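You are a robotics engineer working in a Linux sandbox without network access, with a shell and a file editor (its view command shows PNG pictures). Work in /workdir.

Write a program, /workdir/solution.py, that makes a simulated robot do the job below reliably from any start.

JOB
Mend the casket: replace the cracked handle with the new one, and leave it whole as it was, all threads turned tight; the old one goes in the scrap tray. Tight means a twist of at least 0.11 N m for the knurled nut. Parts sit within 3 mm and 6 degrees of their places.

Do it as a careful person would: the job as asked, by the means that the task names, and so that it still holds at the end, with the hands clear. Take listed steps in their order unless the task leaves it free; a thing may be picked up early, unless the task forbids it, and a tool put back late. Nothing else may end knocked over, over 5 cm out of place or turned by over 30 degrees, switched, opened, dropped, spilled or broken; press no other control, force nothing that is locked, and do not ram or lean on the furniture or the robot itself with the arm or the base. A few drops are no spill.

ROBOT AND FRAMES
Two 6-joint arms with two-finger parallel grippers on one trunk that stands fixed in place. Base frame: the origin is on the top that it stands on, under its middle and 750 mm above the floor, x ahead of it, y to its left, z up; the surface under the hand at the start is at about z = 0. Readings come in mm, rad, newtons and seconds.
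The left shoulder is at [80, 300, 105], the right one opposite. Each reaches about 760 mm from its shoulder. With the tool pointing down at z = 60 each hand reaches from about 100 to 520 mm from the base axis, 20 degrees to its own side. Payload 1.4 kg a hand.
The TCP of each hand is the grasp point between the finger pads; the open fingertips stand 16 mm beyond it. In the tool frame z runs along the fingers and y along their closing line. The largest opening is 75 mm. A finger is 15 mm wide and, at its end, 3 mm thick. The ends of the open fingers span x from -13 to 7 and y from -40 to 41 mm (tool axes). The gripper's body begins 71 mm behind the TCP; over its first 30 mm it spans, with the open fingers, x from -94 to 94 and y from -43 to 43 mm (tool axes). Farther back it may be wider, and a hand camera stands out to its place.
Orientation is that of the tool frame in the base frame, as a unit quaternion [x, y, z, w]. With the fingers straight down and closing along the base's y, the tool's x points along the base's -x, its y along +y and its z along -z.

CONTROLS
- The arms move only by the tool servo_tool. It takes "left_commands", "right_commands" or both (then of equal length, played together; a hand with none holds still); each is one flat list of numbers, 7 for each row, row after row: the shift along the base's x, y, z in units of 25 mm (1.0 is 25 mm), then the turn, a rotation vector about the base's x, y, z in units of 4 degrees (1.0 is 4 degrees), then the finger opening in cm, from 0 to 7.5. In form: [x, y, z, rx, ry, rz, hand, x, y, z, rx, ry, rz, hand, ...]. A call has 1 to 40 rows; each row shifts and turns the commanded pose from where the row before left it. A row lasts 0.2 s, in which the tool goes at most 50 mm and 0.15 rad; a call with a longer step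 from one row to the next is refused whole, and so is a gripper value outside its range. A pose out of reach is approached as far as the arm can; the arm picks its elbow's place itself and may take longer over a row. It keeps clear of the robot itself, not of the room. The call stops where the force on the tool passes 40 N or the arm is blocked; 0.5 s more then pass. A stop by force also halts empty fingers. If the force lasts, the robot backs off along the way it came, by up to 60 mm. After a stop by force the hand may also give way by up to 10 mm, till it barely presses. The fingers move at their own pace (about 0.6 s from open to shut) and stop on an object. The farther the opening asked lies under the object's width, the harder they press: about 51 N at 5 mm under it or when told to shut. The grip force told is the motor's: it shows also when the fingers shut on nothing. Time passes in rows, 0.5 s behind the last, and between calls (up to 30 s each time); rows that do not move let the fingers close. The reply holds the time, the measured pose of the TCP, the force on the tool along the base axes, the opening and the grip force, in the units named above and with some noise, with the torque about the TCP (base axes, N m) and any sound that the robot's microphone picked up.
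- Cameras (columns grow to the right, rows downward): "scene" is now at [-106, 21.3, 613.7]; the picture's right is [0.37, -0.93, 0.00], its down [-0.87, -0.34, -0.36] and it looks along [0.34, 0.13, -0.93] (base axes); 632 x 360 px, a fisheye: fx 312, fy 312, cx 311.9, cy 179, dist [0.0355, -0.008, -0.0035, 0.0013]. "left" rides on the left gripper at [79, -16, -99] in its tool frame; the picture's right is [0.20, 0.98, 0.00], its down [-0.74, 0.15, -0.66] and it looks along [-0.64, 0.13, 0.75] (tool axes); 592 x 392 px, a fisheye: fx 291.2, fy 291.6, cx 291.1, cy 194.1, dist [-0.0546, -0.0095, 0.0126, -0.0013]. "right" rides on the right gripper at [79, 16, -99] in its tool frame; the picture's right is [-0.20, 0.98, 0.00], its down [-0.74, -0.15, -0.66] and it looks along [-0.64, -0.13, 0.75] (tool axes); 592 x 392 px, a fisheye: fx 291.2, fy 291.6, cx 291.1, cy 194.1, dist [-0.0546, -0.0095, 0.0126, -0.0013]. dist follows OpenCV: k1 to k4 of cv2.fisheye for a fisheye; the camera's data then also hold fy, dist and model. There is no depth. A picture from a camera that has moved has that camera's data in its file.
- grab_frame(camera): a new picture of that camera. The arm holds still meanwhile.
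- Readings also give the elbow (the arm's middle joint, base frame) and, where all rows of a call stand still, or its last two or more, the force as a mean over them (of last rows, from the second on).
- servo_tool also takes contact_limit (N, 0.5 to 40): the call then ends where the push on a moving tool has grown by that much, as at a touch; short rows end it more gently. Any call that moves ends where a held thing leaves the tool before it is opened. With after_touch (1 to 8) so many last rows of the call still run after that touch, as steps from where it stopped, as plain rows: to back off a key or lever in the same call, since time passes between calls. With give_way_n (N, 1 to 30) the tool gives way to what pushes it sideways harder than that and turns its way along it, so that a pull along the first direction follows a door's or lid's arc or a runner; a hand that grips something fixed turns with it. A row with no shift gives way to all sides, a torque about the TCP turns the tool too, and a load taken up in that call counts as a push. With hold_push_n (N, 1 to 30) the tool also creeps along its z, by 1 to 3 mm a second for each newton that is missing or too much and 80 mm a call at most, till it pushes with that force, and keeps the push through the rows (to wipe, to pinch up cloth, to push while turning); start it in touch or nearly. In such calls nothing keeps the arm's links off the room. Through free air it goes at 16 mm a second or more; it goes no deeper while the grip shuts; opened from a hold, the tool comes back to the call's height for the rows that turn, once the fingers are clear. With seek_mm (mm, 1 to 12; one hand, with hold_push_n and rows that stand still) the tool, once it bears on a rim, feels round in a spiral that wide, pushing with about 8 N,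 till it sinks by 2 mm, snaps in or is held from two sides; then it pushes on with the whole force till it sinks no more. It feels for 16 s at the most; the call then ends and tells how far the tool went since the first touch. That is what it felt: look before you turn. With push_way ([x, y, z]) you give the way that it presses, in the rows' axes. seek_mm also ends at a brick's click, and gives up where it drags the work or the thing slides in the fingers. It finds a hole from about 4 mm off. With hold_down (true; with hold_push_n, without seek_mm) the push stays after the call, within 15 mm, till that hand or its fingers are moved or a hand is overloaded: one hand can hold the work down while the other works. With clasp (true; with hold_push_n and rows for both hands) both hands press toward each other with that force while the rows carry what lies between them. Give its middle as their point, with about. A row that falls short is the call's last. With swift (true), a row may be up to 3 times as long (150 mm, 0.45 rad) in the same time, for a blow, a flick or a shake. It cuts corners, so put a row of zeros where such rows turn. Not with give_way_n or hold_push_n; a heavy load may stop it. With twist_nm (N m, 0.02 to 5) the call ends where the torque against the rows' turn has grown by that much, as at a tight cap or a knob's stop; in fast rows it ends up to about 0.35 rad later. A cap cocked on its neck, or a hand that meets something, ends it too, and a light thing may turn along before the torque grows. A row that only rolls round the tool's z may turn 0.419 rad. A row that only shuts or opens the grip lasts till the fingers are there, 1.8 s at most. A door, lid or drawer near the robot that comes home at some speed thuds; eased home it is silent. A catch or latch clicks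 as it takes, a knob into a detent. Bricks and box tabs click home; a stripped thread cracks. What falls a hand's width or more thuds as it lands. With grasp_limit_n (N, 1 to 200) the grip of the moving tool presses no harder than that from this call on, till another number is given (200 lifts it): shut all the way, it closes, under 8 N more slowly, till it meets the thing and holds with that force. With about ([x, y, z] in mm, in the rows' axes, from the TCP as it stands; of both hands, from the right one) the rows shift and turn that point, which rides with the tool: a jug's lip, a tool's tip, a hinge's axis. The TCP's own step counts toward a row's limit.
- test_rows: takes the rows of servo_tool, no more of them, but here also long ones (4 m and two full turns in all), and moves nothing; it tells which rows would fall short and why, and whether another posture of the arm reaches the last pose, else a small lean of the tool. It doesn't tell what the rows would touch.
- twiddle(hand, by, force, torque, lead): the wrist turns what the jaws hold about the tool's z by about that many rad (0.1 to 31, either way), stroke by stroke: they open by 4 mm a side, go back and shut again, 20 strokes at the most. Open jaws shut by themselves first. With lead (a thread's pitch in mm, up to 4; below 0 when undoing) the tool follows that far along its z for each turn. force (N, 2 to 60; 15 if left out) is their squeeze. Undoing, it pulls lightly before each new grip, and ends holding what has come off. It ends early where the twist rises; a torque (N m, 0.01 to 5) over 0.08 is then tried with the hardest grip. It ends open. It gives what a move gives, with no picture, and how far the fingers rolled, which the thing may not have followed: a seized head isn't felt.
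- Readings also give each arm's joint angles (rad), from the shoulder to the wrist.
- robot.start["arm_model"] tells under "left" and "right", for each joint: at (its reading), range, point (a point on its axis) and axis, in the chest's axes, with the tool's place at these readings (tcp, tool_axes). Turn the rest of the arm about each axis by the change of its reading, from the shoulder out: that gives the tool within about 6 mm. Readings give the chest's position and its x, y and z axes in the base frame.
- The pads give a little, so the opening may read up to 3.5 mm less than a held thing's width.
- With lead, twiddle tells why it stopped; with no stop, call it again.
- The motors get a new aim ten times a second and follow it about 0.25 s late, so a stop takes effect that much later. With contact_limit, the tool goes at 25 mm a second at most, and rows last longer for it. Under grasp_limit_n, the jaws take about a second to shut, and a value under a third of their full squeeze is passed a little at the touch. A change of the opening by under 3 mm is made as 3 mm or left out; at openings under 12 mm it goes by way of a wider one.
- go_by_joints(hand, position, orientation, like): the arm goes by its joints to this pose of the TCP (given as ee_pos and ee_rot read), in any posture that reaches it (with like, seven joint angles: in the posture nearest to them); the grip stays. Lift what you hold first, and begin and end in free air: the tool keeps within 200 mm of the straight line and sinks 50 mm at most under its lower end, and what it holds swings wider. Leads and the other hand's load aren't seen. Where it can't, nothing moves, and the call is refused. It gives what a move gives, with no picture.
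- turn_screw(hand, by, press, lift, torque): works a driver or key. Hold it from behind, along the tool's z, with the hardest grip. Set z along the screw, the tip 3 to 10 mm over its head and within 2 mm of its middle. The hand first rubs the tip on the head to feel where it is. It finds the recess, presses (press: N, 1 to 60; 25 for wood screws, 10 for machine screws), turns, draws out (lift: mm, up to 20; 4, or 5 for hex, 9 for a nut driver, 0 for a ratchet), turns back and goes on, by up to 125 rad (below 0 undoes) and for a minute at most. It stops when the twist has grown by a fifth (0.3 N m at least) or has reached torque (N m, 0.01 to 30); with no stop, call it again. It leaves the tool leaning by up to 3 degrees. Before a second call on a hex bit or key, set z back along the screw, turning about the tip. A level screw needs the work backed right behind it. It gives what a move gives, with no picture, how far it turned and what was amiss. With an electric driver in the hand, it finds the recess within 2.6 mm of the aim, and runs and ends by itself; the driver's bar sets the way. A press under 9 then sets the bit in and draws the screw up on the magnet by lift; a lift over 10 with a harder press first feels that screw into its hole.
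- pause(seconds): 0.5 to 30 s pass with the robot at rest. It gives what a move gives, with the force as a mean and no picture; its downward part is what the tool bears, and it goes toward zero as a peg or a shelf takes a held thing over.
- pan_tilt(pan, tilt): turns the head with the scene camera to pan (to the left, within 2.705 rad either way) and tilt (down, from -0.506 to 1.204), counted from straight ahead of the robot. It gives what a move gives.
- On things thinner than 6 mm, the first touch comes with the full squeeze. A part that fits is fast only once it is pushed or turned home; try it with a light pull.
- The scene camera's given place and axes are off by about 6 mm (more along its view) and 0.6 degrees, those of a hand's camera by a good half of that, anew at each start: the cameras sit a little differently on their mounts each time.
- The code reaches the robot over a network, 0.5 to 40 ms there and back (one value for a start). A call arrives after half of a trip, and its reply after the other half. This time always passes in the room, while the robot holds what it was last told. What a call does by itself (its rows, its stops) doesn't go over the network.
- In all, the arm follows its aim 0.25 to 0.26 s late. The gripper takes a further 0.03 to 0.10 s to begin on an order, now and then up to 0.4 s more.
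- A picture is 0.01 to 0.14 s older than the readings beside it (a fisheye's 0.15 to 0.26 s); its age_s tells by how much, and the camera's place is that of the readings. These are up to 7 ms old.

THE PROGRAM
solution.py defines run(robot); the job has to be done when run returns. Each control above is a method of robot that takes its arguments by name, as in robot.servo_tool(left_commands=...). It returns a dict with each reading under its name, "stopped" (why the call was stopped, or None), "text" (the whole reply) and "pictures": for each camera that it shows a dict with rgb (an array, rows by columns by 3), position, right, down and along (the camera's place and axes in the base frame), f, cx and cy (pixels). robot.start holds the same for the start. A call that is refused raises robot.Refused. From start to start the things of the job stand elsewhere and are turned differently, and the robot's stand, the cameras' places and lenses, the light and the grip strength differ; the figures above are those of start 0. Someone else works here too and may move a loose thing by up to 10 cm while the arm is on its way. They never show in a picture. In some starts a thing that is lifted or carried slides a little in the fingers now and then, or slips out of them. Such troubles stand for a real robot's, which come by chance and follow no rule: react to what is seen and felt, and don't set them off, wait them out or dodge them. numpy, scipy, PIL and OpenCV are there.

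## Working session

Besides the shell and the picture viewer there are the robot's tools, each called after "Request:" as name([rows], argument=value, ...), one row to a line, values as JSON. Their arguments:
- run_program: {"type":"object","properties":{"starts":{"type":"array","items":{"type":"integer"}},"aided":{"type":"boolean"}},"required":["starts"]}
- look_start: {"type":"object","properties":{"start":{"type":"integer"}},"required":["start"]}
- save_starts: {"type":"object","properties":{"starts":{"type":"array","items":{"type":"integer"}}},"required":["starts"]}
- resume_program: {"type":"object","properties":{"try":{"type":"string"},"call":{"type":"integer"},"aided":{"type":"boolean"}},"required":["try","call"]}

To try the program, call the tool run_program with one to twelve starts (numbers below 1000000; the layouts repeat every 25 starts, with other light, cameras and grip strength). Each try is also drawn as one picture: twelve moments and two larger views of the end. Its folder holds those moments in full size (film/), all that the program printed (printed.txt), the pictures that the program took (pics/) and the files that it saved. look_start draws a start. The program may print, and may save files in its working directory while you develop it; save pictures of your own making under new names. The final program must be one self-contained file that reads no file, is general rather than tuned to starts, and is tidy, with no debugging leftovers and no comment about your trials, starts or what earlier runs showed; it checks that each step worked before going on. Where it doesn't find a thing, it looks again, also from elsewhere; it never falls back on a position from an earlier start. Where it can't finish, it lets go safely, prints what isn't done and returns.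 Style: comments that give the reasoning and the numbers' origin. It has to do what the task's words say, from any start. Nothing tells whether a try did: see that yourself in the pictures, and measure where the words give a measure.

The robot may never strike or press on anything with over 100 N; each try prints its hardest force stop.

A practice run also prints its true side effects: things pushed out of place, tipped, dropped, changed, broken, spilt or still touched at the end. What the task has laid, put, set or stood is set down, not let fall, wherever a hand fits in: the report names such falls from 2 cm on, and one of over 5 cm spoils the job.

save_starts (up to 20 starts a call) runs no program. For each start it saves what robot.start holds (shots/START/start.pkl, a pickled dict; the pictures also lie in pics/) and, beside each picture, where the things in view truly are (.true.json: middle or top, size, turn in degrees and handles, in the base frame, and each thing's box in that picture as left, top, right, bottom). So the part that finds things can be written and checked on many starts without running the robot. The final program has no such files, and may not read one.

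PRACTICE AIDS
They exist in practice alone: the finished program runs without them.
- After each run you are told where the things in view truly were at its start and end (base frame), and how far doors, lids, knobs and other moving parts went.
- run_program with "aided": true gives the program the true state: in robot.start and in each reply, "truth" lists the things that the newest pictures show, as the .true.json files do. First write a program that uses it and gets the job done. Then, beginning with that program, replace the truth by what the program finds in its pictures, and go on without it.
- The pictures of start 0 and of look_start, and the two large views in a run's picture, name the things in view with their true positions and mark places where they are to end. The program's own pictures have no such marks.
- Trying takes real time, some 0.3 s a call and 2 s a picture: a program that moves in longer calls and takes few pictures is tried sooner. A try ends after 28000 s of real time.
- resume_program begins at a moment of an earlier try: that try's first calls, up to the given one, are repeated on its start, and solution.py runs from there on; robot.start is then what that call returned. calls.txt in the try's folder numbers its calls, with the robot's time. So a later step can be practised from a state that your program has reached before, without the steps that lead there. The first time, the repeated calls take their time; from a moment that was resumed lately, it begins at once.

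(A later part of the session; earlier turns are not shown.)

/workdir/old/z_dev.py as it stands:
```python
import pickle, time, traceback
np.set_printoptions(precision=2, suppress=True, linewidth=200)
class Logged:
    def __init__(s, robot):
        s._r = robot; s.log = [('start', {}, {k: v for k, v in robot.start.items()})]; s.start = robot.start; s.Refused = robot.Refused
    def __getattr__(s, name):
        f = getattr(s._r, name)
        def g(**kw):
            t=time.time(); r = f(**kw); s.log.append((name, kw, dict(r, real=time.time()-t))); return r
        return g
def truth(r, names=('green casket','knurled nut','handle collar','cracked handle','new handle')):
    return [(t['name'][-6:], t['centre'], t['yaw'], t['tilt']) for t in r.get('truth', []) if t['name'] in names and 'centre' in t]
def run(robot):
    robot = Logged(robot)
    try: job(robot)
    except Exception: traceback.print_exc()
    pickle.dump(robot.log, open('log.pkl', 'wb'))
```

```bash
cd /workdir && cat src/b_arm.py src/z_dev.py
```

```text
# ---------------------------------------------------------------- the arms

class Arm:
    """One arm, steered joint by joint through the poses that servo_tool takes.

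    A joint rests anywhere within a friction band round its aim, so the aim is put ahead of the wanted
    angle by that band. The true angles are the read ones plus offsets that the pictures tell.
    A pose is (x, y, z, yaw, lean, tilt): the pinch point, and the angles of tool_axes.
    """

    BAND = np.array([9, 14, 16, 7, 9, 13]) * 1e-3   # rad: how far each joint lags behind a slow aim
    JOINTS = [0, 1, 3, 4, 5, 6]                     # the third of the seven listed joints is a dummy

    def __init__(self, robot, side):
        self.robot, self.side = robot, side
        start = robot.start
        model = start["arm_model"][side]
        chest, axes = np.array(start["chest position"]), np.array(start["chest axes"]).T
        self.zero = np.array(model["at"])[self.JOINTS]
        self.low, self.high = np.array(model["range"])[self.JOINTS].T
        self.points = np.array(model["point"])[self.JOINTS] @ axes.T + chest
        self.hinges = np.array(model["axis"])[self.JOINTS] @ axes.T
        self.hinges /= np.linalg.norm(self.hinges, axis=1)[:, None]
        self.zero_pos = axes @ model["tcp"] + chest
        self.zero_axes = Rotation.from_matrix(axes @ np.array(model["tool_axes"]).T).as_matrix()
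        self.offsets = np.zeros(6)
        self.eye = None
        self.read(start)
        self.aim = self.q.copy()
        self.opening = 75.0

    def forward(self, q, ahead=0.0):
        """The point that far ahead of the TCP, the tool's axes and the Jacobian at these joint angles."""
        turn, shift = np.eye(3), np.zeros(3)
        hinges, points = [], []
        for hinge, point, angle in zip(self.hinges, self.points, q - self.zero):
            hinges.append(turn @ hinge)
            points.append(turn @ point + shift)
            step = spin(hinge, angle)
            shift = shift + turn @ (point - step @ point)
            turn = turn @ step
        axes = turn @ self.zero_axes
        pos = turn @ self.zero_pos + shift + ahead * axes[:, 2]
        hinges = np.array(hinges)
        return pos, axes, np.vstack([np.cross(hinges, pos - points).T, hinges.T])

    def bearing(self, point):
        """The direction in which a point lies from the arm's foot."""
        return np.arctan2(point[1] - self.points[0, 1], point[0] - self.points[0, 0])

    def angles(self, pose, near=None):
        """The joint readings at which the tool truly has this pose, or None."""
        if near is None:
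            bearing = self.bearing(pose)
            near = np.r_[-bearing, self.zero[1:5], pose[3] - bearing]
        q, axes = near + self.offsets, tool_axes(*pose[3:])
        scale = np.array([1, 1, 1, 200, 200, 200])   # a turn counts like a shift at 200 mm
        for _ in range(20):
            p, a, jac = self.forward(q, PINCH)
            error = np.r_[pose[:3] - p, rotvec(axes @ a.T)] * scale
            if np.linalg.norm(error) < 0.02:
                return q - self.offsets
            jac = jac * scale[:, None]
            step = np.linalg.solve(jac.T @ jac + 4 * np.eye(6), jac.T @ error)
            q += step * min(1, 0.5 / np.abs(step).max())
        return None

    def room(self, pose):
        """How far the nearest joint is from its end in this pose (rad); below zero if out of reach."""
        q = self.angles(np.array(pose, float))
        return -1.0 if q is None else min((q - self.low).min(), (self.high - q).min())

    def read(self, reply):
        """Takes in a reply. The angles come rounded to 0.1 degrees, so the finer TCP reading refines them."""
        self.reply = reply
        q = np.array(reply[self.side + "_joint angles"])[self.JOINTS]
        pos, axes, jac = self.forward(q)
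        turn = Rotation.from_quat(reply[self.side + "_ee_rot"]).as_matrix() @ axes.T
        weight = np.r_[[1 / 0.1] * 3, [1 / 6e-4] * 9]
        error = np.r_[reply[self.side + "_ee_pos"] - pos, rotvec(turn), np.zeros(6)]
        system = np.vstack([jac, np.eye(6)])
        self.q = q + np.linalg.lstsq(system * weight[:, None], error * weight, rcond=None)[0]
        self.width = reply[self.side + "_gripper_width"]
        self.force = np.array(reply[self.side + "_ft_force"])
        self.moment = np.array(reply[self.side + "_moment"])

    def frame(self):
        """Where the pinch point truly is and how the tool is turned, as far as is known."""
        return self.forward(self.q + self.offsets, PINCH)[:2]

    def pose(self):
        point, axes = self.frame()
        yaw, pitch, tilt = Rotation.from_matrix(axes @ np.diag([-1.0, 1.0, -1.0])).as_euler("ZYX")
        return np.r_[point, self.bearing(point) + wrap(yaw - self.bearing(point)), -pitch, tilt]

    def rows(self, aims, openings):
        pos, axes, _ = self.forward(self.aim)
        rows = []
        for aim, opening in zip(aims, openings):
            p, a, _ = self.forward(aim)
            rows += [*(p - pos) / 25, *np.degrees(rotvec(a @ axes.T)) / 4, opening / 10]
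            pos, axes = p, a
        return {self.side + "_commands": [float(v) for v in rows]}

    def send(self, aims, openings=None, **options):
        """Plays joint aims as rows. Gives the reason if the robot stopped short, else None."""
        openings = np.broadcast_to(self.opening if openings is None else openings, len(aims))
        for k in range(0, len(aims), 40):
            reply = self.robot.servo_tool(**self.rows(aims[k:k + 40], openings[k:k + 40]), **options)
            self.read(reply)
            self.aim, self.opening = np.array(aims[:k + 40][-1]), openings[:k + 40][-1]
            if reply["stopped"] or "out of reach" in reply["text"]:
                print(reply["text"])
                self.aim = self.q.copy()
                return reply["stopped"] or "out of reach"
        return None

    def path(self, start, end, step, turn):
        """Joint angles along the straight way between two poses, eased in and out."""
        size = max(np.linalg.norm(end[:3] - start[:3]) / step, np.linalg.norm(end[3:] - start[3:]) / turn)
        count = int(np.ceil(size + min(size, 1)))
        speed = np.minimum(np.minimum(np.arange(1, count + 1), np.arange(count, 0, -1)), 2.0)
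        path, q = [], None
        for t in np.cumsum(speed) / speed.sum():
            q = self.angles(start + t * (end - start), q)
            if q is None:
                raise Trouble(f"the {self.side} arm has no way to {np.round(end[:3])}")
            path.append(np.clip(q, self.low + 0.03, self.high - 0.03))
        return path

    def lead(self, path):
        """The aims that drag the joints along a path of angles."""
        aims, at, lead = [], self.q.copy(), np.clip(self.aim - self.q, -self.BAND, self.BAND)
        for q in path:
            moves = np.abs(q - at) > 1.2e-3
            lead = np.where(moves, np.sign(q - at) * self.BAND, lead)
            at = np.where(moves, q, at)
            aims.append(at + lead)
        # The wrist follows 0.1 s (half a row) later than the big joints, so it is sent that much earlier,
        # but not in the row before it starts: there the fingers may still have to open or shut.
        aims, steps = np.array(aims), np.diff([self.q, *path, path[-1]], axis=0)
        aims[:, 3:] += 0.48 * steps[1:, 3:] * steps[:-1].any(1)[:, None]
        return aims

    def move(self, *poses, opening=None, step=36.0, turn=0.11, **options):
        """Goes through the poses on straight ways."""
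        path, start = [], self.pose()
        for pose in np.array(poses, float):
            path += self.path(start, pose, step, turn)
            start = pose
        stop = self.send(self.lead(path), opening, **options)
        if stop:
            raise Trouble(f"the {self.side} arm was stopped: {stop}")

    def grip(self, opening, **options):
        """Opens or shuts the fingers where they are; gives the width that they come to."""
        self.send([self.aim], opening, **options)
        return self.width

    def wait(self, seconds=0.5):
        self.read(self.robot.pause(seconds=seconds))

    def settle(self, pose, within=0.5, height=0.8, tries=5):
        """Nudges the joints until the pinch point is there; the wrist takes up what the stiffer joints leave."""
        for attempt in range(tries + 1):
            p, a, jac = self.forward(self.q + self.offsets, PINCH)
            error, turn = pose[:3] - p, rotvec(tool_axes(*pose[3:]) @ a.T)
            coarse = abs(error[2]) > height or np.linalg.norm(turn) > 0.014 or np.linalg.norm(error) > 2.5
            if attempt == tries or not coarse and np.linalg.norm(error[:2]) < within:
                return error
            step = np.linalg.solve(jac, np.r_[error, turn])
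            if not coarse:
                step[:] = 0
                step[3:5] = np.linalg.solve(jac[:2, 3:5], error[:2])
                step[5] = turn[2] - jac[5, 3:5] @ step[3:5] if abs(turn[2]) > 0.004 else 0
                step[3:5] = np.linalg.solve(jac[:2, 3:5], error[:2] - jac[:2, 5] * step[5])
            step /= max(1, np.abs(step).max() / 0.05)
            lead = self.aim - self.q
            moves = np.abs(step) > (1.5e-3 if coarse else 0.8e-3)
            ahead = np.sign(step) * np.clip(np.sign(step) * lead, 0.8 * self.BAND, 2.2 * self.BAND)
            self.send([self.q + np.where(moves, step + ahead, np.clip(lead, -0.8 * self.BAND, 0.8 * self.BAND))] * 2)

    def look(self):
        """A picture from the hand's camera, placed by the joint angles. The wrist needs a moment to come to rest."""
        self.wait()
        view = View(self.robot.grab_frame(camera=self.side)["pictures"][self.side])
        self.mount(view, self.offsets)
        return view

    def mount(self, view, offsets):
        pos, axes, _ = self.forward(self.q + offsets)
        view.pos, view.axes = pos + axes @ self.eye[0], axes @ self.eye[1]


import pickle, time, traceback, os
np.set_printoptions(precision=2, suppress=True, linewidth=250)
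SPEED = 0.24
class Logged:
    def __init__(s, robot):
        s._r = robot; s.log = [('start', {}, {k: v for k, v in robot.start.items()})]; s.start = robot.start; s.Refused = robot.Refused
    def __getattr__(s, name):
        f = getattr(s._r, name)
        def g(**kw):
            t = time.time(); r = f(**kw); s.log.append((name, kw, dict(r, real=time.time() - t)))
            if 'heard' in r['text'] or 'sound' in r['text']: print('SOUND', [l for l in r['text'].split('\n') if 'heard' in l or 'sound' in l])
            return r
        return g
def note(*a): print('   ', *a)
def report(job, tag, ok):
    a, T = job.arm, job.tracker
    tr = [t for t in a.reply.get('truth', []) if 'centre' in t]
    c = [t for t in tr if t['name'] == 'green casket']
    s = ''
    if c:
        f = [*c[0]['centre'][:2], T.casket[2] + wrap(2 * (np.radians(c[0]['yaw']) - T.casket[2])) / 2]
        s = f"cask {c[0]['centre']} {c[0]['yaw']} {c[0]['tilt']} " + ' '.join(f"{t['name'].split()[0 if 'handle' in t['name'][4:] else 1][:3]}{local(f, t['centre']).round().astype(int)}{t['yaw']:.0f}/{t['tilt']}" for t in tr if t['name'] in ('knurled nut', 'handle collar', 'cracked handle', 'new handle') and np.linalg.norm(t['centre'][:2] - a.frame()[0][:2]) < 45)
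    print(f"{len(job.robot.log) - 1 + job.base} t{a.reply['time_s']:.0f} {tag}", '' if ok is None else (ok, *np.round(T.quality).astype(int).tolist()), 'pinch', local(T.casket, a.frame()[0]).round(1), 'w', a.width, 'F', a.force, 'Mz', a.moment[2], s)
    if ok is not None:
        job.robot.log[-1][2]['meta'] = dict(tag=tag, casket=T.casket.copy(), offsets=a.offsets.copy(), q=a.q.copy(), width=a.width, eye=a.eye, truth=tr, side=a.side)
def dump(job, k):
    st = dict(k=k, calls=len(job.robot.log) - 1 + job.base, start=job.start0, things=job.things, parked=job.parked, T=(job.tracker.state, job.tracker.cov),
              arms=[(a.eye, a.offsets, a.aim, a.opening, job.tracker.last[a]) for a in job.arms], side=job.arms.index(job.arm))
    pickle.dump(st, open(f'state{k}.pkl', 'wb')); print('== step', k, 'done at call', st['calls'])
def run(robot):
    robot = Logged(robot); first = 0; t0 = time.time(); out = sys.stdout; sys.stdout = open('dev.txt', 'w', buffering=1)
    try:
        if RESUME:
            st = pickle.load(open(RESUME, 'rb')); now = robot.start; robot.start = st['start']
            job = Job(robot); job.things, job.parked = st['things'], st['parked']; job.tracker.state, job.tracker.cov = st['T']
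            now = robot.pause(seconds=0.5)
            for a, v in zip(job.arms, st['arms']):
                a.eye, a.offsets, a.aim, a.opening, job.tracker.last[a] = v; a.read(now)
            job.arm = job.arms[st['side']]; first = st['k'] + 1; job.base = st['calls']
        else:
            job = Job(robot); job.base = 0
        job.start0 = robot.start
        for k, (f, *args) in enumerate(job.steps()):
            if first <= k <= LAST:
                f(*args); dump(job, k)
    except Exception: traceback.print_exc(file=sys.stdout)
    pickle.dump(robot.log, open('log.pkl', 'wb'))
    print('real', time.time() - t0, 'cpu', time.process_time()); sys.stdout.close(); sys.stdout = out; print(''.join(open('dev.txt').readlines()[-3:])[-300:])
import sys
```

```bash
cd /workdir && cat src/c_vis.py
```

```text
# ---------------------------------------------------------------- the hand's camera and the fingers

# Corners of a finger's outline in the tool frame (x, distance out from the pad, z), triangulated from
# pictures at several openings, and the edges between them: (from, to, which finger, samples).
FINGER = np.array([[-52.99, 2.45, -38.0], [-6.61, -0.41, 13.59], [5.53, 0.49, 16.41], [6.16, 3.01, 13.5],
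                   [6.36, 7.5, -12.37], [6.35, 22.92, -49.31], [6.6, 25.97, -61.4], [-45.0, 24.33, -62.7],
                   [4.26, 25.04, -68.0]])
FINGER_EDGES = [(0, 1, -1, 20), (1, 2, -1, 2), (2, 3, -1, 1), (3, 4, -1, 8), (4, 5, -1, 14), (5, 6, -1, 2),
                (6, 7, -1, 8), (8, 5, 1, 6), (5, 4, 1, 12), (4, 3, 1, 8), (3, 2, 1, 1), (2, 1, 1, 3), (1, 0, 1, 14)]


def find_eye(view, side, reply):
    """The camera's place and axes in the tool frame, from the outline of the open fingers; None if unsure."""
    mirror = 1 if side == "left" else -1
    tool = Rotation.from_quat(reply[side + "_ee_rot"]).as_matrix()
    view.pos, view.axes = tool.T @ (view.pos - reply[side + "_ee_pos"]), tool.T @ view.axes
    half = [0, reply[side + "_gripper_width"] / 2, 0]
    points, tangents = [], []
    for a, b, finger, count in FINGER_EDGES:
        flip = [1, finger * mirror, 1]
        for t in np.arange(1, count + 1) / (count + 1):
            points.append((FINGER[a] + t * (FINGER[b] - FINGER[a]) + half) * flip)
            tangents.append((FINGER[b] - FINGER[a]) * flip * mirror)
    points, tangents = np.array(points), np.array(tangents)
    dark = -cv2.GaussianBlur(view.rgb.mean(2), (0, 0), 0.7)

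    def outline(x):
        """The fingers as the camera would see them if it were shifted by x[:3] and turned by x[3:]."""
        return (points - x[:3] - view.pos) @ turned(x[3:]) + view.pos, tangents

    # The mount is off by up to about 10 mm: first try a grid of shifts for dark fingers on a lighter ground.
    along = view.pixels(points + 0.01 * tangents) - view.pixels(points)
    normal = along[:, ::-1] * [-1, 1] / np.linalg.norm(along, axis=1)[:, None]
    shifts = np.mgrid[-12:13:1.5, -8:9:1.0, -12:13:1.5].reshape(3, -1).T
    edge = view.pixels(points - shifts[:, None])
    contrast = np.clip(sample(dark, edge - 2 * normal) - sample(dark, edge + 2 * normal), -15, 15).sum(1)
    x, on = fit_outline(view, dark, outline, np.r_[shifts[contrast.argmax()], 0, 0, 0],
                        [3.5, 2.5, 3.5, 0.004, 0.004, 0.004], (5, 3, 2.5), 6)
    return (view.pos + x[:3], turned(x[3:]) @ view.axes) if on.mean() > 0.55 else None


# ---------------------------------------------------------------- the lid's stitches

def stitches(view):
    """Pixels on thin cream lines, their normals, and whether there is green to both sides."""
    smooth = cv2.GaussianBlur(np.log(view.rgb @ np.float32([0.7, 0.3, 0]) + 20), (0, 0), 1.0)
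    gy, gx = np.gradient(smooth)
    xx, yy = cv2.Sobel(smooth, -1, 2, 0, ksize=1), cv2.Sobel(smooth, -1, 0, 2, ksize=1)
    xy = np.gradient(gx, axis=0)
    curve = (xx + yy) / 2 - np.hypot((xx - yy) / 2, xy)
    angle = 0.5 * np.arctan2(2 * xy, xx - yy) + np.pi / 2
    normal = np.dstack([np.cos(angle), np.sin(angle)])
    shift = normal * (-(gx * normal[..., 0] + gy * normal[..., 1]) / np.minimum(curve, -1e-6))[..., None]
    crest = (curve < -0.025) & (np.abs(shift).max(2) < 0.55)
    pixels, normal = np.argwhere(crest)[:, ::-1] + shift[crest], normal[crest]
    colours = cv2.GaussianBlur(view.rgb, (0, 0), 0.7)
    sides = pixels + np.array([-3.2, 3.2])[:, None, None] * normal
    # Thread adds much red, less green and little blue; the gleam on the lid's edge adds all three alike.
    r, g, b = (sample(colours, pixels) - sample(colours, sides).mean(0)).T
    cream = (r > 8) & (g > 0.35 * r) & (b < 0.78 * r)
    green = sample(view.share("green"), sides).min(0) > 0.3
    return pixels[cream], normal[cream], green[cream]


class Tracker:
    """Kalman filter for the casket's frame (x, y, yaw) and both arms' joint offsets, fed by the lid's seam."""

    def __init__(self, arms):
        self.arms = arms
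        self.state = np.zeros(15)
        self.cov = np.diag([1, 1, 1] + [0.025] * 12) ** 2   # the hands are off by "2 to 6 degrees" in all
        self.last = {arm: arm.q for arm in arms}

    @property
    def casket(self):
        return self.state[:3]

    def guess(self, casket, mm):
        """Forgets where the casket was."""
        self.state[:3] = casket
        self.cov[:3], self.cov[:, :3] = 0, 0
        self.loosen(mm)

    def loosen(self, mm):
        """The casket may have been pushed by about that much."""
        self.cov[:3, :3] += np.diag([mm, mm, mm / 150]) ** 2

    def update(self, arm, view):
        """Takes in a picture; False if it doesn't show the lid about where it should be."""
        first = 3 + 6 * self.arms.index(arm)
        part = np.r_[:3, first:first + 6]
        # Sag changes the offsets a little with posture for good, and play by some 2.5 mrad for the moment.
        cov = self.cov.copy()
        cov[first:first + 6, first:first + 6] += np.eye(6) * (3e-4 + 0.002 * np.linalg.norm(arm.q - self.last[arm])) ** 2
        mean, prior = self.state[part], cov[np.ix_(part, part)] + np.diag([0] * 3 + [0.0025] * 6) ** 2
        pixels, normal, green = stitches(view)
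        rays = view.rays(pixels[:, None] + [[0, 0], [1, 0], [0, 1]])

        def on_lid(x, rays):
            arm.mount(view, x[3:])
            return local(x, view.hit(rays, LID))

        # A coarse search first, so that the fit starts on the right lines.
        x = mean.copy()
        arm.mount(view, x[3:])
        image = np.zeros(view.light.shape, np.float32)
        image[tuple(np.clip(pixels[green].round().astype(int), 0, np.array(image.shape[::-1]) - 1).T[::-1])] = 1
        image = cv2.GaussianBlur(cv2.dilate(image, np.ones((7, 7))), (0, 0), 2)
        x[:3], _ = search(view, image, rectangle(*STITCH[:2], LID, 6)[0], np.zeros((0, 3)), x, 44,
                          x[2] + np.arange(-0.15, 0.16, 0.03), 2.0)
        shift = x[:3] - mean[:3]
        if shift @ np.linalg.solve(prior[:3, :3] + np.diag([2, 2, 0.02]) ** 2, shift) < 12:
            x = mean.copy() if np.trace(prior[:2, :2]) < 8 else x
        for gate, scale in ((14, 4), (8, 2), (4, 1), (2, 0.5), (1.2, 0.5)):
            d = box_distance(on_lid(x, rays), *STITCH)
            slope = d[:, 1:] - d[:, :1]
            size = np.linalg.norm(slope, axis=1) + 1e-9   # mm for each pixel
            keep = (np.abs(d[:, 0]) < gate * size) & (np.abs((slope * normal).sum(1)) > 0.8 * size) & (size < 3)
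            keep &= green | (gate < 5)
            x, post = robust_fit(lambda x: box_distance(on_lid(x, rays[keep, 0]), *STITCH) / size[keep], mean, prior, x, scale)
        points = on_lid(x, rays[:, 0])
        ends = keep & (np.abs(points[:, 0]) > 101) & (np.abs(points[:, 1]) < 46)
        strays = green & ~keep & (box_distance(points, *STITCH) < -4)
        self.quality = (keep.sum(), ends.sum(), strays.sum(), (x - mean) @ np.linalg.solve(prior, x - mean))
        if keep.sum() < 120:
            arm.mount(view, arm.offsets)
            return False
        gain = cov[:, part] @ np.linalg.inv(prior)
        self.state = self.state + gain @ (x - mean)
        self.cov = cov + gain @ (post - prior) @ gain.T
        self.last[arm] = arm.q
        arm.offsets = x[3:]
        arm.mount(view, arm.offsets)
        return True


# ---------------------------------------------------------------- the handles, the tray and the casket from afar

# Middle line of a handle's bow: distance from its middle, height, half width, half thickness.
BOW = np.array([[0, 28, 9, 7], [15, 27, 9, 7], [30, 23.5, 9, 6.5], [40, 19, 9, 6], [48, 13, 9, 5], [61, 3, 9, 2.5]])
TRAY = (112.5, 40.0, 26.0)    # half length, half width and height


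def bow(x):
    return [np.interp(np.abs(x), BOW[:, 0], column) for column in BOW[:, 1:].T]


def spot(view, thing, centre, span, level=0.0):
    """Looks for a thing within span of centre; gives its frame, good to some 10 mm, or None."""
    if thing == "casket":
        colour, need = "green", 0.45
        inside = np.vstack([rectangle(104, 52, LID, 20)[0], rectangle(70, 30, LID, 25)[0]])
        outside = np.vstack([rectangle(122, 70, z, 25)[0] for z in (0, LID)])
    elif thing == "tray":
        colour, need = "red", 0.5
        inside = np.vstack([rectangle(106, 34, TRAY[2], 15)[0], rectangle(80, 10, TRAY[2], 25)[0]])
        outside = np.vstack([rectangle(120, 48, z, 20)[0] for z in (0, TRAY[2])])
    else:
        colour, need = ("tan" if thing == "new handle" else "brown"), 0.45
        x = np.arange(-90.0, 91, 7.5)
        line = np.c_[x, 0 * x, np.round(bow(x)[0] / 6) * 6 + level]
        inside = np.vstack([line + [0, y, 0] for y in (-4, 4)])
        outside = np.vstack([line + [0, y, 0] for y in (-21, 21)] + [[[x, y, level] for x in (-104, 104) for y in (-6, 0, 6)]])
    frame, score = search(view, view.share(colour), inside, outside, np.array(centre, float), span, np.radians(np.arange(0, 180, 4)))
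    spot.score = score
    return frame if score > need else None


def handle_outline(view, origin, axes):
    """What the camera sees of a handle's edges: the ends' top faces, the holes and the bow's flanks."""
    end = polyline([(63, -12), (94, -12), (94, 12), (63, 12)], TAB, 2.5)
    hole, round_it = circle(3.9, TAB, 16, STUD_X)
    points, tangents = join(end, (hole, -round_it))
    points, tangents = join((points, tangents), (points * [-1, -1, 1], tangents * [-1, -1, 1]))
    x = np.arange(-36.0, 37, 4)
    z, width, depth = bow(x)
    middle = np.c_[x, 0 * x, z]
    along = np.gradient(middle, axis=0)
    across = np.cross(along, middle - (view.pos - origin) @ axes)
    oval = np.c_[depth, width, depth]
    flank = across * oval ** 2 / np.linalg.norm(across * oval, axis=1)[:, None]
    points, tangents = join((points, tangents), (middle + flank, -along), (middle - flank, along))
    return points @ axes.T + origin, tangents @ axes.T


def uncovered(view, arm, points):
    """Which points the fingers and the palm leave in sight."""
    point, axes = arm.frame()
    mask = np.ones(view.light.shape, np.float32)
    for sign in (-1, 1):
        corners = (FINGER + [0, arm.width / 2, -PINCH]) * [1, sign, 1]
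        cloud = (corners[:, None, None] + np.linspace(0, 1, 4)[:, None] * (corners - corners[:, None])[:, :, None]).reshape(-1, 3)
        hull = cv2.convexHull(view.pixels(cloud @ axes.T + point).round().astype(np.int32))
        cv2.fillConvexPoly(mask, hull, 0)
    mask[300:] = 0
    return sample(cv2.erode(mask, np.ones((7, 7))), view.pixels(points)) > 0.5


def fit_handle(view, arm, colour, origin, axes, spread, reaches):
    """A handle's pose near (origin, axes), and the share of its visible outline that was found."""
    def pose(x):
        return origin + axes @ x[:3], axes @ turned(x[3:])

    shown = uncovered(view, arm, handle_outline(view, origin, axes)[0])
    image = view.share(colour) * (np.clip(view.rgb[..., 0] / np.percentile(view.rgb[..., 0], 90), 0, 1) if colour == "tan" else 1)
    x, on = fit_outline(view, cv2.GaussianBlur(image.astype(np.float32), (0, 0), 0.6),
                        lambda x: [each[shown] for each in handle_outline(view, *pose(x))], np.zeros(6), spread, reaches, 0.05)
    return *pose(x), on.sum() / max(shown.sum(), 60)


def fit_tray(view, arm, frame):
    """The tray's frame and floor level near a first guess, and the share of its rim that was found."""
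    rim, along = rectangle(*TRAY, 4)
    straight = (np.abs(rim[:, :2]) < np.array(TRAY[:2]) - 8).any(1)
    shown = straight & uncovered(view, arm, place(frame, rim))
    x, on = fit_outline(view, view.share("red"), lambda x: (place(x, rim[shown]) + x[3] * UP, along[shown] @ spin(UP, x[2]).T),
                        np.r_[frame, 0], [8, 8, 0.05, 4], (14, 7, 3), 0.05)
    return x[:3], x[3], on.sum() / max(shown.sum(), 60)
```

```bash
cd /workdir && cat src/d_job.py dev.py mont.py
```

```text
# ---------------------------------------------------------------- the job

PITCH = 1.0
TURNS = 6.0
PARTS = {"nut": dict(height=13.0, width=25.0, grip=8.0, seat=LID + TAB + 8), "collar": dict(height=8.0, width=27.0, grip=6.5, seat=LID + TAB)}
HOVER = 112.0
GRIP_X = -25.0


class Job:
    def __init__(self, robot):
        self.robot = robot
        self.arms = [Arm(robot, side) for side in ("left", "right")]
        self.tracker = Tracker(self.arms)
        self.things = {}
        self.parked = {}

    def lid(self, x, y, z):
        return place(self.tracker.casket, [x, y, z])

    def within_reach(self, pose, arm=None):
        """The pose, leaning away from the arm's foot by as much as the wrist needs."""
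        arm, pose = arm or self.arm, np.array(pose, float)
        for extra in np.arange(0, 0.7, 0.05):
            out = arm.bearing(pose) - pose[3]
            leaning = pose + np.r_[0, 0, 0, 0, np.cos(out), np.sin(out)] * extra
            if arm.room(leaning) > 0.06:
                return leaning
        raise Trouble(f"{np.round(pose[:3])} is out of reach")

    def park(self, arm):
        pose = arm.pose()
        side = np.sign(arm.points[0, 1])
        away = np.r_[arm.points[0, :2] + [230, 110 * side], 170, 0.45 * side, 0.2, 0]
        arm.move(self.within_reach(np.r_[pose[:2], max(pose[2], 135), pose[3:]], arm), away)

    def survey(self):
        for arm in self.arms:
            self.park(arm)
        self.robot.pan_tilt(pan=0.0, tilt=1.2)
        self.robot.pause(seconds=0.5)
        view = View(self.robot.grab_frame(camera="scene")["pictures"]["scene"])
        for thing in ("casket", "tray", "new handle"):
            self.things[thing] = spot(view, thing, (280, 110), (200, 340))
            note(thing, self.things[thing], spot.score)

    def fix(self, tag=""):
        self.view = self.arm.look()
        ok = self.tracker.update(self.arm, self.view)
        report(self, tag, ok)
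        return ok

    def prepare(self):
        for arm in self.arms:
            arm.eye = find_eye(View(self.robot.start["pictures"][arm.side]), arm.side, self.robot.start)
        self.survey()
        self.arm = arm = self.arms[0]
        casket = self.things["casket"]
        self.tracker.guess(casket, 15)
        bearing = arm.bearing(casket)
        for turn in (0.5, -0.5):
            arm.move(self.within_reach([*self.lid(0, 0, 135), bearing + turn, 0, 0]), opening=75)
            self.fix("first")
            if turn > 0:
                shift = self.tracker.casket[:2] - casket[:2]
                for thing in ("tray", "new handle"):
                    self.things[thing][:2] += shift

    def over(self, x, y, z, yaw, lean, opening=None, tilt=0.0):
        """Brings the pinch point to a place in the casket's frame, checked by a picture."""
        for _ in range(3):
            self.arm.move(self.within_reach([*self.lid(x, y, z), yaw, lean, tilt]), opening=opening)
            self.fix("over")
            if np.linalg.norm(self.arm.frame()[0] - self.lid(x, y, z)) < 4:
                return

    def down(self, x, y, z, yaw, lean, within=0.7):
        pose = np.r_[self.lid(x, y, z), yaw, lean, 0]
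        self.arm.move(pose, step=8)
        note("settle", self.arm.settle(pose, within))

    def stance(self, points, avoid=None):
        """The least lean, and a yaw, with which the hand can stand at all these points."""
        bearing = self.arm.bearing(np.mean(points, 0))
        for lean in np.arange(0, 0.55, 0.05):
            for yaw in bearing + np.array([0, 0.3, -0.3, 0.6, -0.6, 0.9, -0.9]):
                if avoid is not None and abs(np.cos(yaw - avoid)) < 0.6:
                    continue
                if min(self.arm.room([*p, yaw, lean, 0]) for p in points) > 0.08:
                    return yaw, lean
        raise Trouble("the casket is out of reach")

    def sweep(self, stud, also):
        """The lean and the range of yaw for strokes at a stud."""
        point = self.lid(stud * STUD_X, 0, 92)
        yaws = self.arm.bearing(point) + np.arange(-1.8, 1.81, 0.15)
        best = (0,)
        for lean in np.arange(0, 0.5, 0.07):
            free = np.array([self.arm.room([*point, yaw, lean, 0]) > 0.08 for yaw in yaws])
            middle = len(yaws) // 2
            if free[middle] and all(self.arm.room([*p, yaws[middle], lean, 0]) > 0.06 for p in also):
                low, high = middle - np.r_[free[middle::-1], False].argmin() + 1, middle + np.r_[free[middle:], False].argmin() - 1
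                best = max(best, (yaws[high] - yaws[low] - 2 * lean, lean, yaws[low], yaws[high]))
        if best[0] <= 0:
            raise Trouble("a nut is out of reach")
        return best[1:]

    def stroke(self, stud, z, lean, start, end, force, rise, **options):
        """Lets go of the nut, swings back to the yaw start, takes hold and turns to the yaw end."""
        arm = self.arm
        first = np.r_[self.lid(stud * STUD_X, 0, z), start, lean, 0]
        last = np.r_[self.lid(stud * STUD_X, 0, z + rise), end, lean, 0]
        back, forth = arm.path(arm.pose(), first, 30, SPEED), arm.path(first, last, 30, SPEED)
        path = [arm.q, *back, back[-1], back[-1], *forth]
        openings = [35] * (len(back) + 2) + [0] * (len(forth) + 1)
        return arm.send(arm.lead(path), openings, grasp_limit_n=force, swift=True, **options)

    def unscrew(self, stud):
        arm, x = self.arm, stud * STUD_X
        lean, low, high = self.sweep(stud, [self.lid(x, 0, 102), self.lid(stud * 50, 40, 102)])
        note("sweep", lean, low, high)
        middle = (low + high) / 2
        for yaw in (high, low):
            self.over(x, 0, HOVER, yaw, lean, 38)
        z = 83 + 3 * lean
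        self.down(x, 0, z, low, lean)
        count = int(np.ceil((TURNS + 0.3) * 2 * np.pi / (high - low)))
        rise = PITCH * (high - low) / (2 * np.pi)
        for k in range(count):
            stop = self.stroke(stud, z, lean, low, high if k < count - 1 else high, 20, rise)
            z += rise
            report(self, f"stroke {k} {stop}", None)
            if k % 4 == 0:
                self.tracker.loosen(1)
                self.fix("turned")
        self.stroke(stud, z, lean, low, middle, 20, 0)
        self.fix("free")
        self.carry_off("nut", stud, middle, lean, z - 81, 40)

    def carry_off(self, kind, stud, yaw, lean, grip, y):
        arm = self.arm
        top = STUD_TOP + 5 + grip
        arm.move([*self.lid(stud * STUD_X, 0, top), yaw, lean, 0], step=6)
        self.fix("lifted " + kind)
        arm.move([*self.lid(stud * 50, y, top), yaw, lean, 0], [*self.lid(stud * 50, y, LID + grip + 4), yaw, lean, 0], step=12)
        self.fix("above")
        arm.move([*self.lid(stud * 50, y, LID + grip - 1), yaw, lean, 0], step=3)
        arm.grip(37)
        self.fix("put")
        arm.move(self.within_reach([*self.lid(stud * 50, y, HOVER), yaw, lean, 0]), step=15)
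        self.parked[kind, stud] = (stud * 50, y)

    def take(self, kind, x, y, bottom, yaw, lean):
        grip = PARTS[kind]["grip"] + 3 * lean
        self.over(x, y, HOVER, yaw, lean, 38)
        self.down(x, y, bottom + grip, yaw, lean)
        self.fix("at " + kind)
        self.arm.grip(0, grasp_limit_n=20)
        self.fix("shut")
        return self.arm.frame()[0][2] - bottom

    def remove_collar(self, stud):
        x = stud * STUD_X
        yaw, lean = self.stance([self.lid(x, 0, 100), self.lid(stud * 50, -40, 100)], self.tracker.casket[2])
        grip = self.take("collar", x, 0, LID + TAB, yaw, lean)
        self.carry_off("collar", stud, yaw, lean, grip, -40)

    def put_on(self, kind, stud, yaw, lean, bottom):
        arm, x = self.arm, stud * STUD_X
        px, py = self.parked.pop((kind, stud))
        grip = self.take(kind, px, py, LID, yaw, lean)
        top = STUD_TOP + 3 + grip
        arm.move([*self.lid(px, py, top + 2), yaw, lean, 0], [*self.lid(x, 0, top + 2), yaw, lean, 0], step=12)
        self.fix("carried")
        self.down(x, 0, top - 1, yaw, lean, 0.35)
        self.fix("aligned")
        arm.move([*self.lid(x, 0, max(STUD_TOP - 6, bottom - 1.5) + grip), yaw, lean, 0], step=2)
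        self.fix("entered")
        if kind == "collar":
            arm.move([*self.lid(x, 0, bottom + grip - 1), yaw, lean, 0], step=4)
            arm.grip(37)
            self.fix("seated")
            arm.move(self.within_reach([*self.lid(x, 0, HOVER), yaw, lean, 0]), step=15)
        return grip

    def fit_collar(self, stud):
        yaw, lean = self.stance([self.lid(stud * STUD_X, 0, 100), self.lid(*self.parked["collar", stud], 100)], self.tracker.casket[2])
        self.put_on("collar", stud, yaw, lean, LID + TAB)

    def screw_on(self, stud):
        arm, x = self.arm, stud * STUD_X
        lean, low, high = self.sweep(stud, [self.lid(x, 0, 102), self.lid(*self.parked["nut", stud], 102)])
        middle = (low + high) / 2
        grip = self.put_on("nut", stud, middle, lean, 81)
        z = 81 + grip - 1.5
        arm.move([*self.lid(x, 0, z), low, lean, 0])
        self.fix("started")
        rise = -PITCH * (high - low) / (2 * np.pi)
        z = 89 + 3 * lean
        for k in range(int(7 * 2 * np.pi / (high - low))):
            stop = self.stroke(stud, max(z, 83 + 3 * lean), lean, high, low, 6, rise, twist_nm=0.15)
            z += rise
            report(self, f"stroke {k} {stop}", None)
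            if k % 4 == 0 or stop:
                self.tracker.loosen(1)
                self.fix("turned")
            if stop:
                break
        arm.grip(37)
        pose = arm.pose()
        arm.move(self.within_reach([*self.lid(x, 0, HOVER), *pose[3:]]), step=15)

    def plan_carry(self, source, low, target, high, offset):
        """How to hold a handle so that it can be taken at source and laid at target."""
        arm, best = self.arm, (np.inf,)
        for lean in np.arange(0, 0.45, 0.1):
            for tilt in (0, 0.12, -0.12, 0.24, -0.24):
                ends = []
                for frame, heights in ((source, low), (target, high)):
                    ways = []
                    for flip in (0, np.pi):
                        yaw = arm.bearing(frame) + wrap(frame[2] + flip - arm.bearing(frame))
                        room = min(arm.room([*place((*frame[:2], yaw), [offset, 0, z + 26]), yaw, lean, tilt]) for z in heights)
                        ways.append((min(room, 0.25), -abs(yaw - arm.bearing(frame)), yaw))
                    ends.append(max(ways))
                if min(ends)[0] > 0.07:
                    best = min(best, (lean + 2 * abs(tilt), ends[0][2], ends[1][2], lean, tilt))
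        if len(best) == 1:
            raise Trouble("a handle is out of reach")
        return best[1:]

    def scrap(self):
        arm, tray = self.arm, self.things["tray"]
        yaw, yaw2, lean, tilt = self.plan_carry(self.tracker.casket, (LID, 92), tray, (4, 40), 0)
        note("plan", yaw, yaw2, lean, tilt)
        self.over(0, 0, HOVER + 3, yaw, lean, 36, tilt)
        yaw += wrap(2 * (self.tracker.casket[2] - yaw)) / 2
        pose = np.r_[self.lid(0, 0, LID + 27), yaw, lean, tilt]
        arm.move(pose, step=8)
        arm.settle(pose, 0.8)
        arm.grip(0, grasp_limit_n=30)
        self.fix("old handle")
        arm.move(pose + [0, 0, 30, 0, 0, 0], step=6)
        self.fix("old lifted")
        arm.move(self.within_reach([*place((*tray[:2], yaw2), [-40, 0, 120]), yaw2, lean, tilt]))
        view = arm.look()
        tray = spot(view, "tray", tray, 100)
        note(tray, spot.score)
        tray, level, share = fit_tray(view, arm, tray)
        note("tray", tray, level, share)
        yaw2 += wrap(2 * (tray[2] - yaw2)) / 2
        arm.move([*tray[:2], 70, yaw2, lean, tilt])
        view = arm.look()
        note("tray", fit_tray(view, arm, tray))
        arm.move([*tray[:2], level + 4 + 27 - 2, yaw2, lean, tilt], step=8)
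        report(self, "in tray", None)
        arm.grip(36)
        arm.move([*tray[:2], 125, yaw2, lean, tilt], step=20)
        arm.look()

    def renew(self):
        arm, frame = self.arm, self.things["new handle"]
        yaw, yaw2, lean, tilt = self.plan_carry(frame, (0, 20), self.tracker.casket, (LID, 92), GRIP_X)
        note("plan", yaw, yaw2, lean, tilt)
        arm.move(self.within_reach([*place((*frame[:2], yaw), [-45, 0, 125]), yaw, lean, tilt]), opening=75)
        view = arm.look()
        frame = spot(view, "new handle", frame, 120)
        yaw += wrap(2 * (frame[2] - yaw)) / 2
        origin, axes = np.r_[frame[:2], 0], spin(UP, yaw)
        for z, opening, reaches in ((55, 60, (12, 6, 3)), (26, 40, (5, 3))):
            origin, axes, share = fit_handle(view, arm, "tan", origin, axes, [5, 5, 5, 0.01, 0.01, 0.05], reaches)
            note("handle", origin, rotvec(axes), share)
            yaw += wrap(np.arctan2(axes[1, 0], axes[0, 0]) - yaw)
            pose = np.r_[origin + axes @ [GRIP_X, 0, 0] + z * UP, yaw, lean, tilt]
            if z > 30:
                arm.move(self.within_reach(np.r_[pose[:2], 125, pose[3:]]), self.within_reach(pose), opening=opening, step=20)
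                view = arm.look()
            else:
                arm.move(pose, opening=opening, step=8)
        arm.settle(pose, 0.8)
        point, tool = arm.frame()
        self.held = tool.T @ (origin - point), tool.T @ axes
        arm.grip(0, grasp_limit_n=40)
        self.in_hand(arm.look())
        arm.move(self.within_reach(pose + [0, 0, 25, 0, 0, 0]), step=10)
        lifted = self.within_reach(np.r_[pose[:2], 122, pose[3:]])
        lifted[2] += 120 * abs(lifted[4] - lean)
        arm.move(self.within_reach(lifted), self.handle_pose(yaw2, 94))
        self.fix("handle over")
        self.in_hand(self.view)
        for bottom in (87, 86):
            pose = self.handle_pose(yaw2, bottom)
            arm.move(pose, step=4)
            note(arm.settle(pose, 0.35))
            self.fix("handle aligned")
            self.in_hand(self.view)
        arm.move(self.handle_pose(yaw2, 78), step=2)
        self.fix("handle entered")
        self.in_hand(self.view)
        arm.move(self.handle_pose(yaw2, LID - 1), step=4)
        self.fix("handle seated")
        self.in_hand(self.view)
        arm.grip(36)
        pose = arm.pose()
        arm.move(self.within_reach(np.r_[pose[:2], HOVER + 3, pose[3:]]), step=15)
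        self.fix("handle left")

    def in_hand(self, view):
        point, tool = self.arm.frame()
        origin, axes, share = fit_handle(view, self.arm, "tan", point + tool @ self.held[0], tool @ self.held[1], [3, 1, 3, 0.04, 0.04, 0.02], (6, 3, 2))
        self.held = tool.T @ (origin - point), tool.T @ axes
        note("in hand", self.held[0], rotvec(self.held[1] @ np.diag([-1, 1, -1])) * 57.3, share, "holes", [local(self.tracker.casket, origin + axes @ [s, 0, 0]) for s in (-80, 80)])

    def handle_pose(self, yaw, bottom):
        yaw += wrap(2 * (self.tracker.casket[2] - yaw)) / 2
        tool = spin(UP, yaw) @ self.held[1].T
        turn, pitch, tilt = Rotation.from_matrix(tool @ np.diag([-1.0, 1.0, -1.0])).as_euler("ZYX")
        return np.r_[self.lid(0, 0, bottom) - tool @ self.held[0], yaw + wrap(turn - yaw), -pitch, tilt]

    def steps(self):
        return [(self.prepare,), (self.unscrew, 1), (self.remove_collar, 1), (self.unscrew, -1), (self.remove_collar, -1), (self.scrap,), (self.renew,),
                (self.fit_collar, 1), (self.fit_collar, -1), (self.screw_on, 1), (self.screw_on, -1), (self.park, self.arms[0])]


import pickle, json, sys, types, glob
src=''.join(open('/workdir/src/'+f).read() for f in sorted(__import__('os').listdir('/workdir/src')) if f[0] in 'abcdefgh' and f.endswith('.py'))
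exec(compile(src,'sol','exec'))
np.set_printoptions(precision=2, suppress=True, linewidth=200)
class Fake:
    def __init__(s,start): s.start=start
def load(run):
    return pickle.load(open(glob.glob(f'/workdir/runs/{run}*/log.pkl')[0],'rb'))
def frames(log, side='left'):
    last=log[0][2]
    for i,(n,kw,r) in enumerate(log):
        if n=='grab_frame':
            if kw['camera']==side: yield i,last,r['pictures'][side]
        else: last=r
def stitch_pts(n=400):
    a,b,r=STITCH; t=np.linspace(-1,1,n//4)
    return np.vstack([np.c_[t*(a-r),t*0+s*b,t*0+LID_Z] for s in (1,-1)]+[np.c_[t*0+s*a,t*(b-r),t*0+LID_Z] for s in (1,-1)])
def draw(view,pts,sc=2,col=(255,0,255),im=None):
    if im is None: im=cv2.resize(view.rgb[...,::-1].astype(np.uint8),None,fx=sc,fy=sc,interpolation=cv2.INTER_CUBIC)
    for p in view.pixels(pts).reshape(-1,2):
        cv2.circle(im,(int(round((p[0]+.5)*sc-.5)),int(round((p[1]+.5)*sc-.5))),1,col,-1)
    return im
import sys,cv2,numpy as np,os
# usage: mont.py out cols scale [rot] files...
out=sys.argv[1]; cols=int(sys.argv[2]); sc=float(sys.argv[3]); fs=sys.argv[4:]
rot=False
if fs[0]=='rot': rot=True; fs=fs[1:]
ims=[]
for f in fs:
    im=cv2.imread(f)
    if rot: im=im[::-1,::-1].copy()
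    im=cv2.resize(im,None,fx=sc,fy=sc,interpolation=cv2.INTER_CUBIC if sc>1 else cv2.INTER_AREA)
    cv2.putText(im,os.path.basename(f)[:-4],(5,18),0,0.55,(0,255,255),1)
    ims.append(im)
H=max(i.shape[0] for i in ims); W=max(i.shape[1] for i in ims)
ims=[cv2.copyMakeBorder(i,0,H-i.shape[0],0,W-i.shape[1],0) for i in ims]
while len(ims)%cols: ims.append(ims[0]*0)
cv2.imwrite(out,np.vstack([np.hstack(ims[i:i+cols]) for i in range(0,len(ims),cols)]))
```

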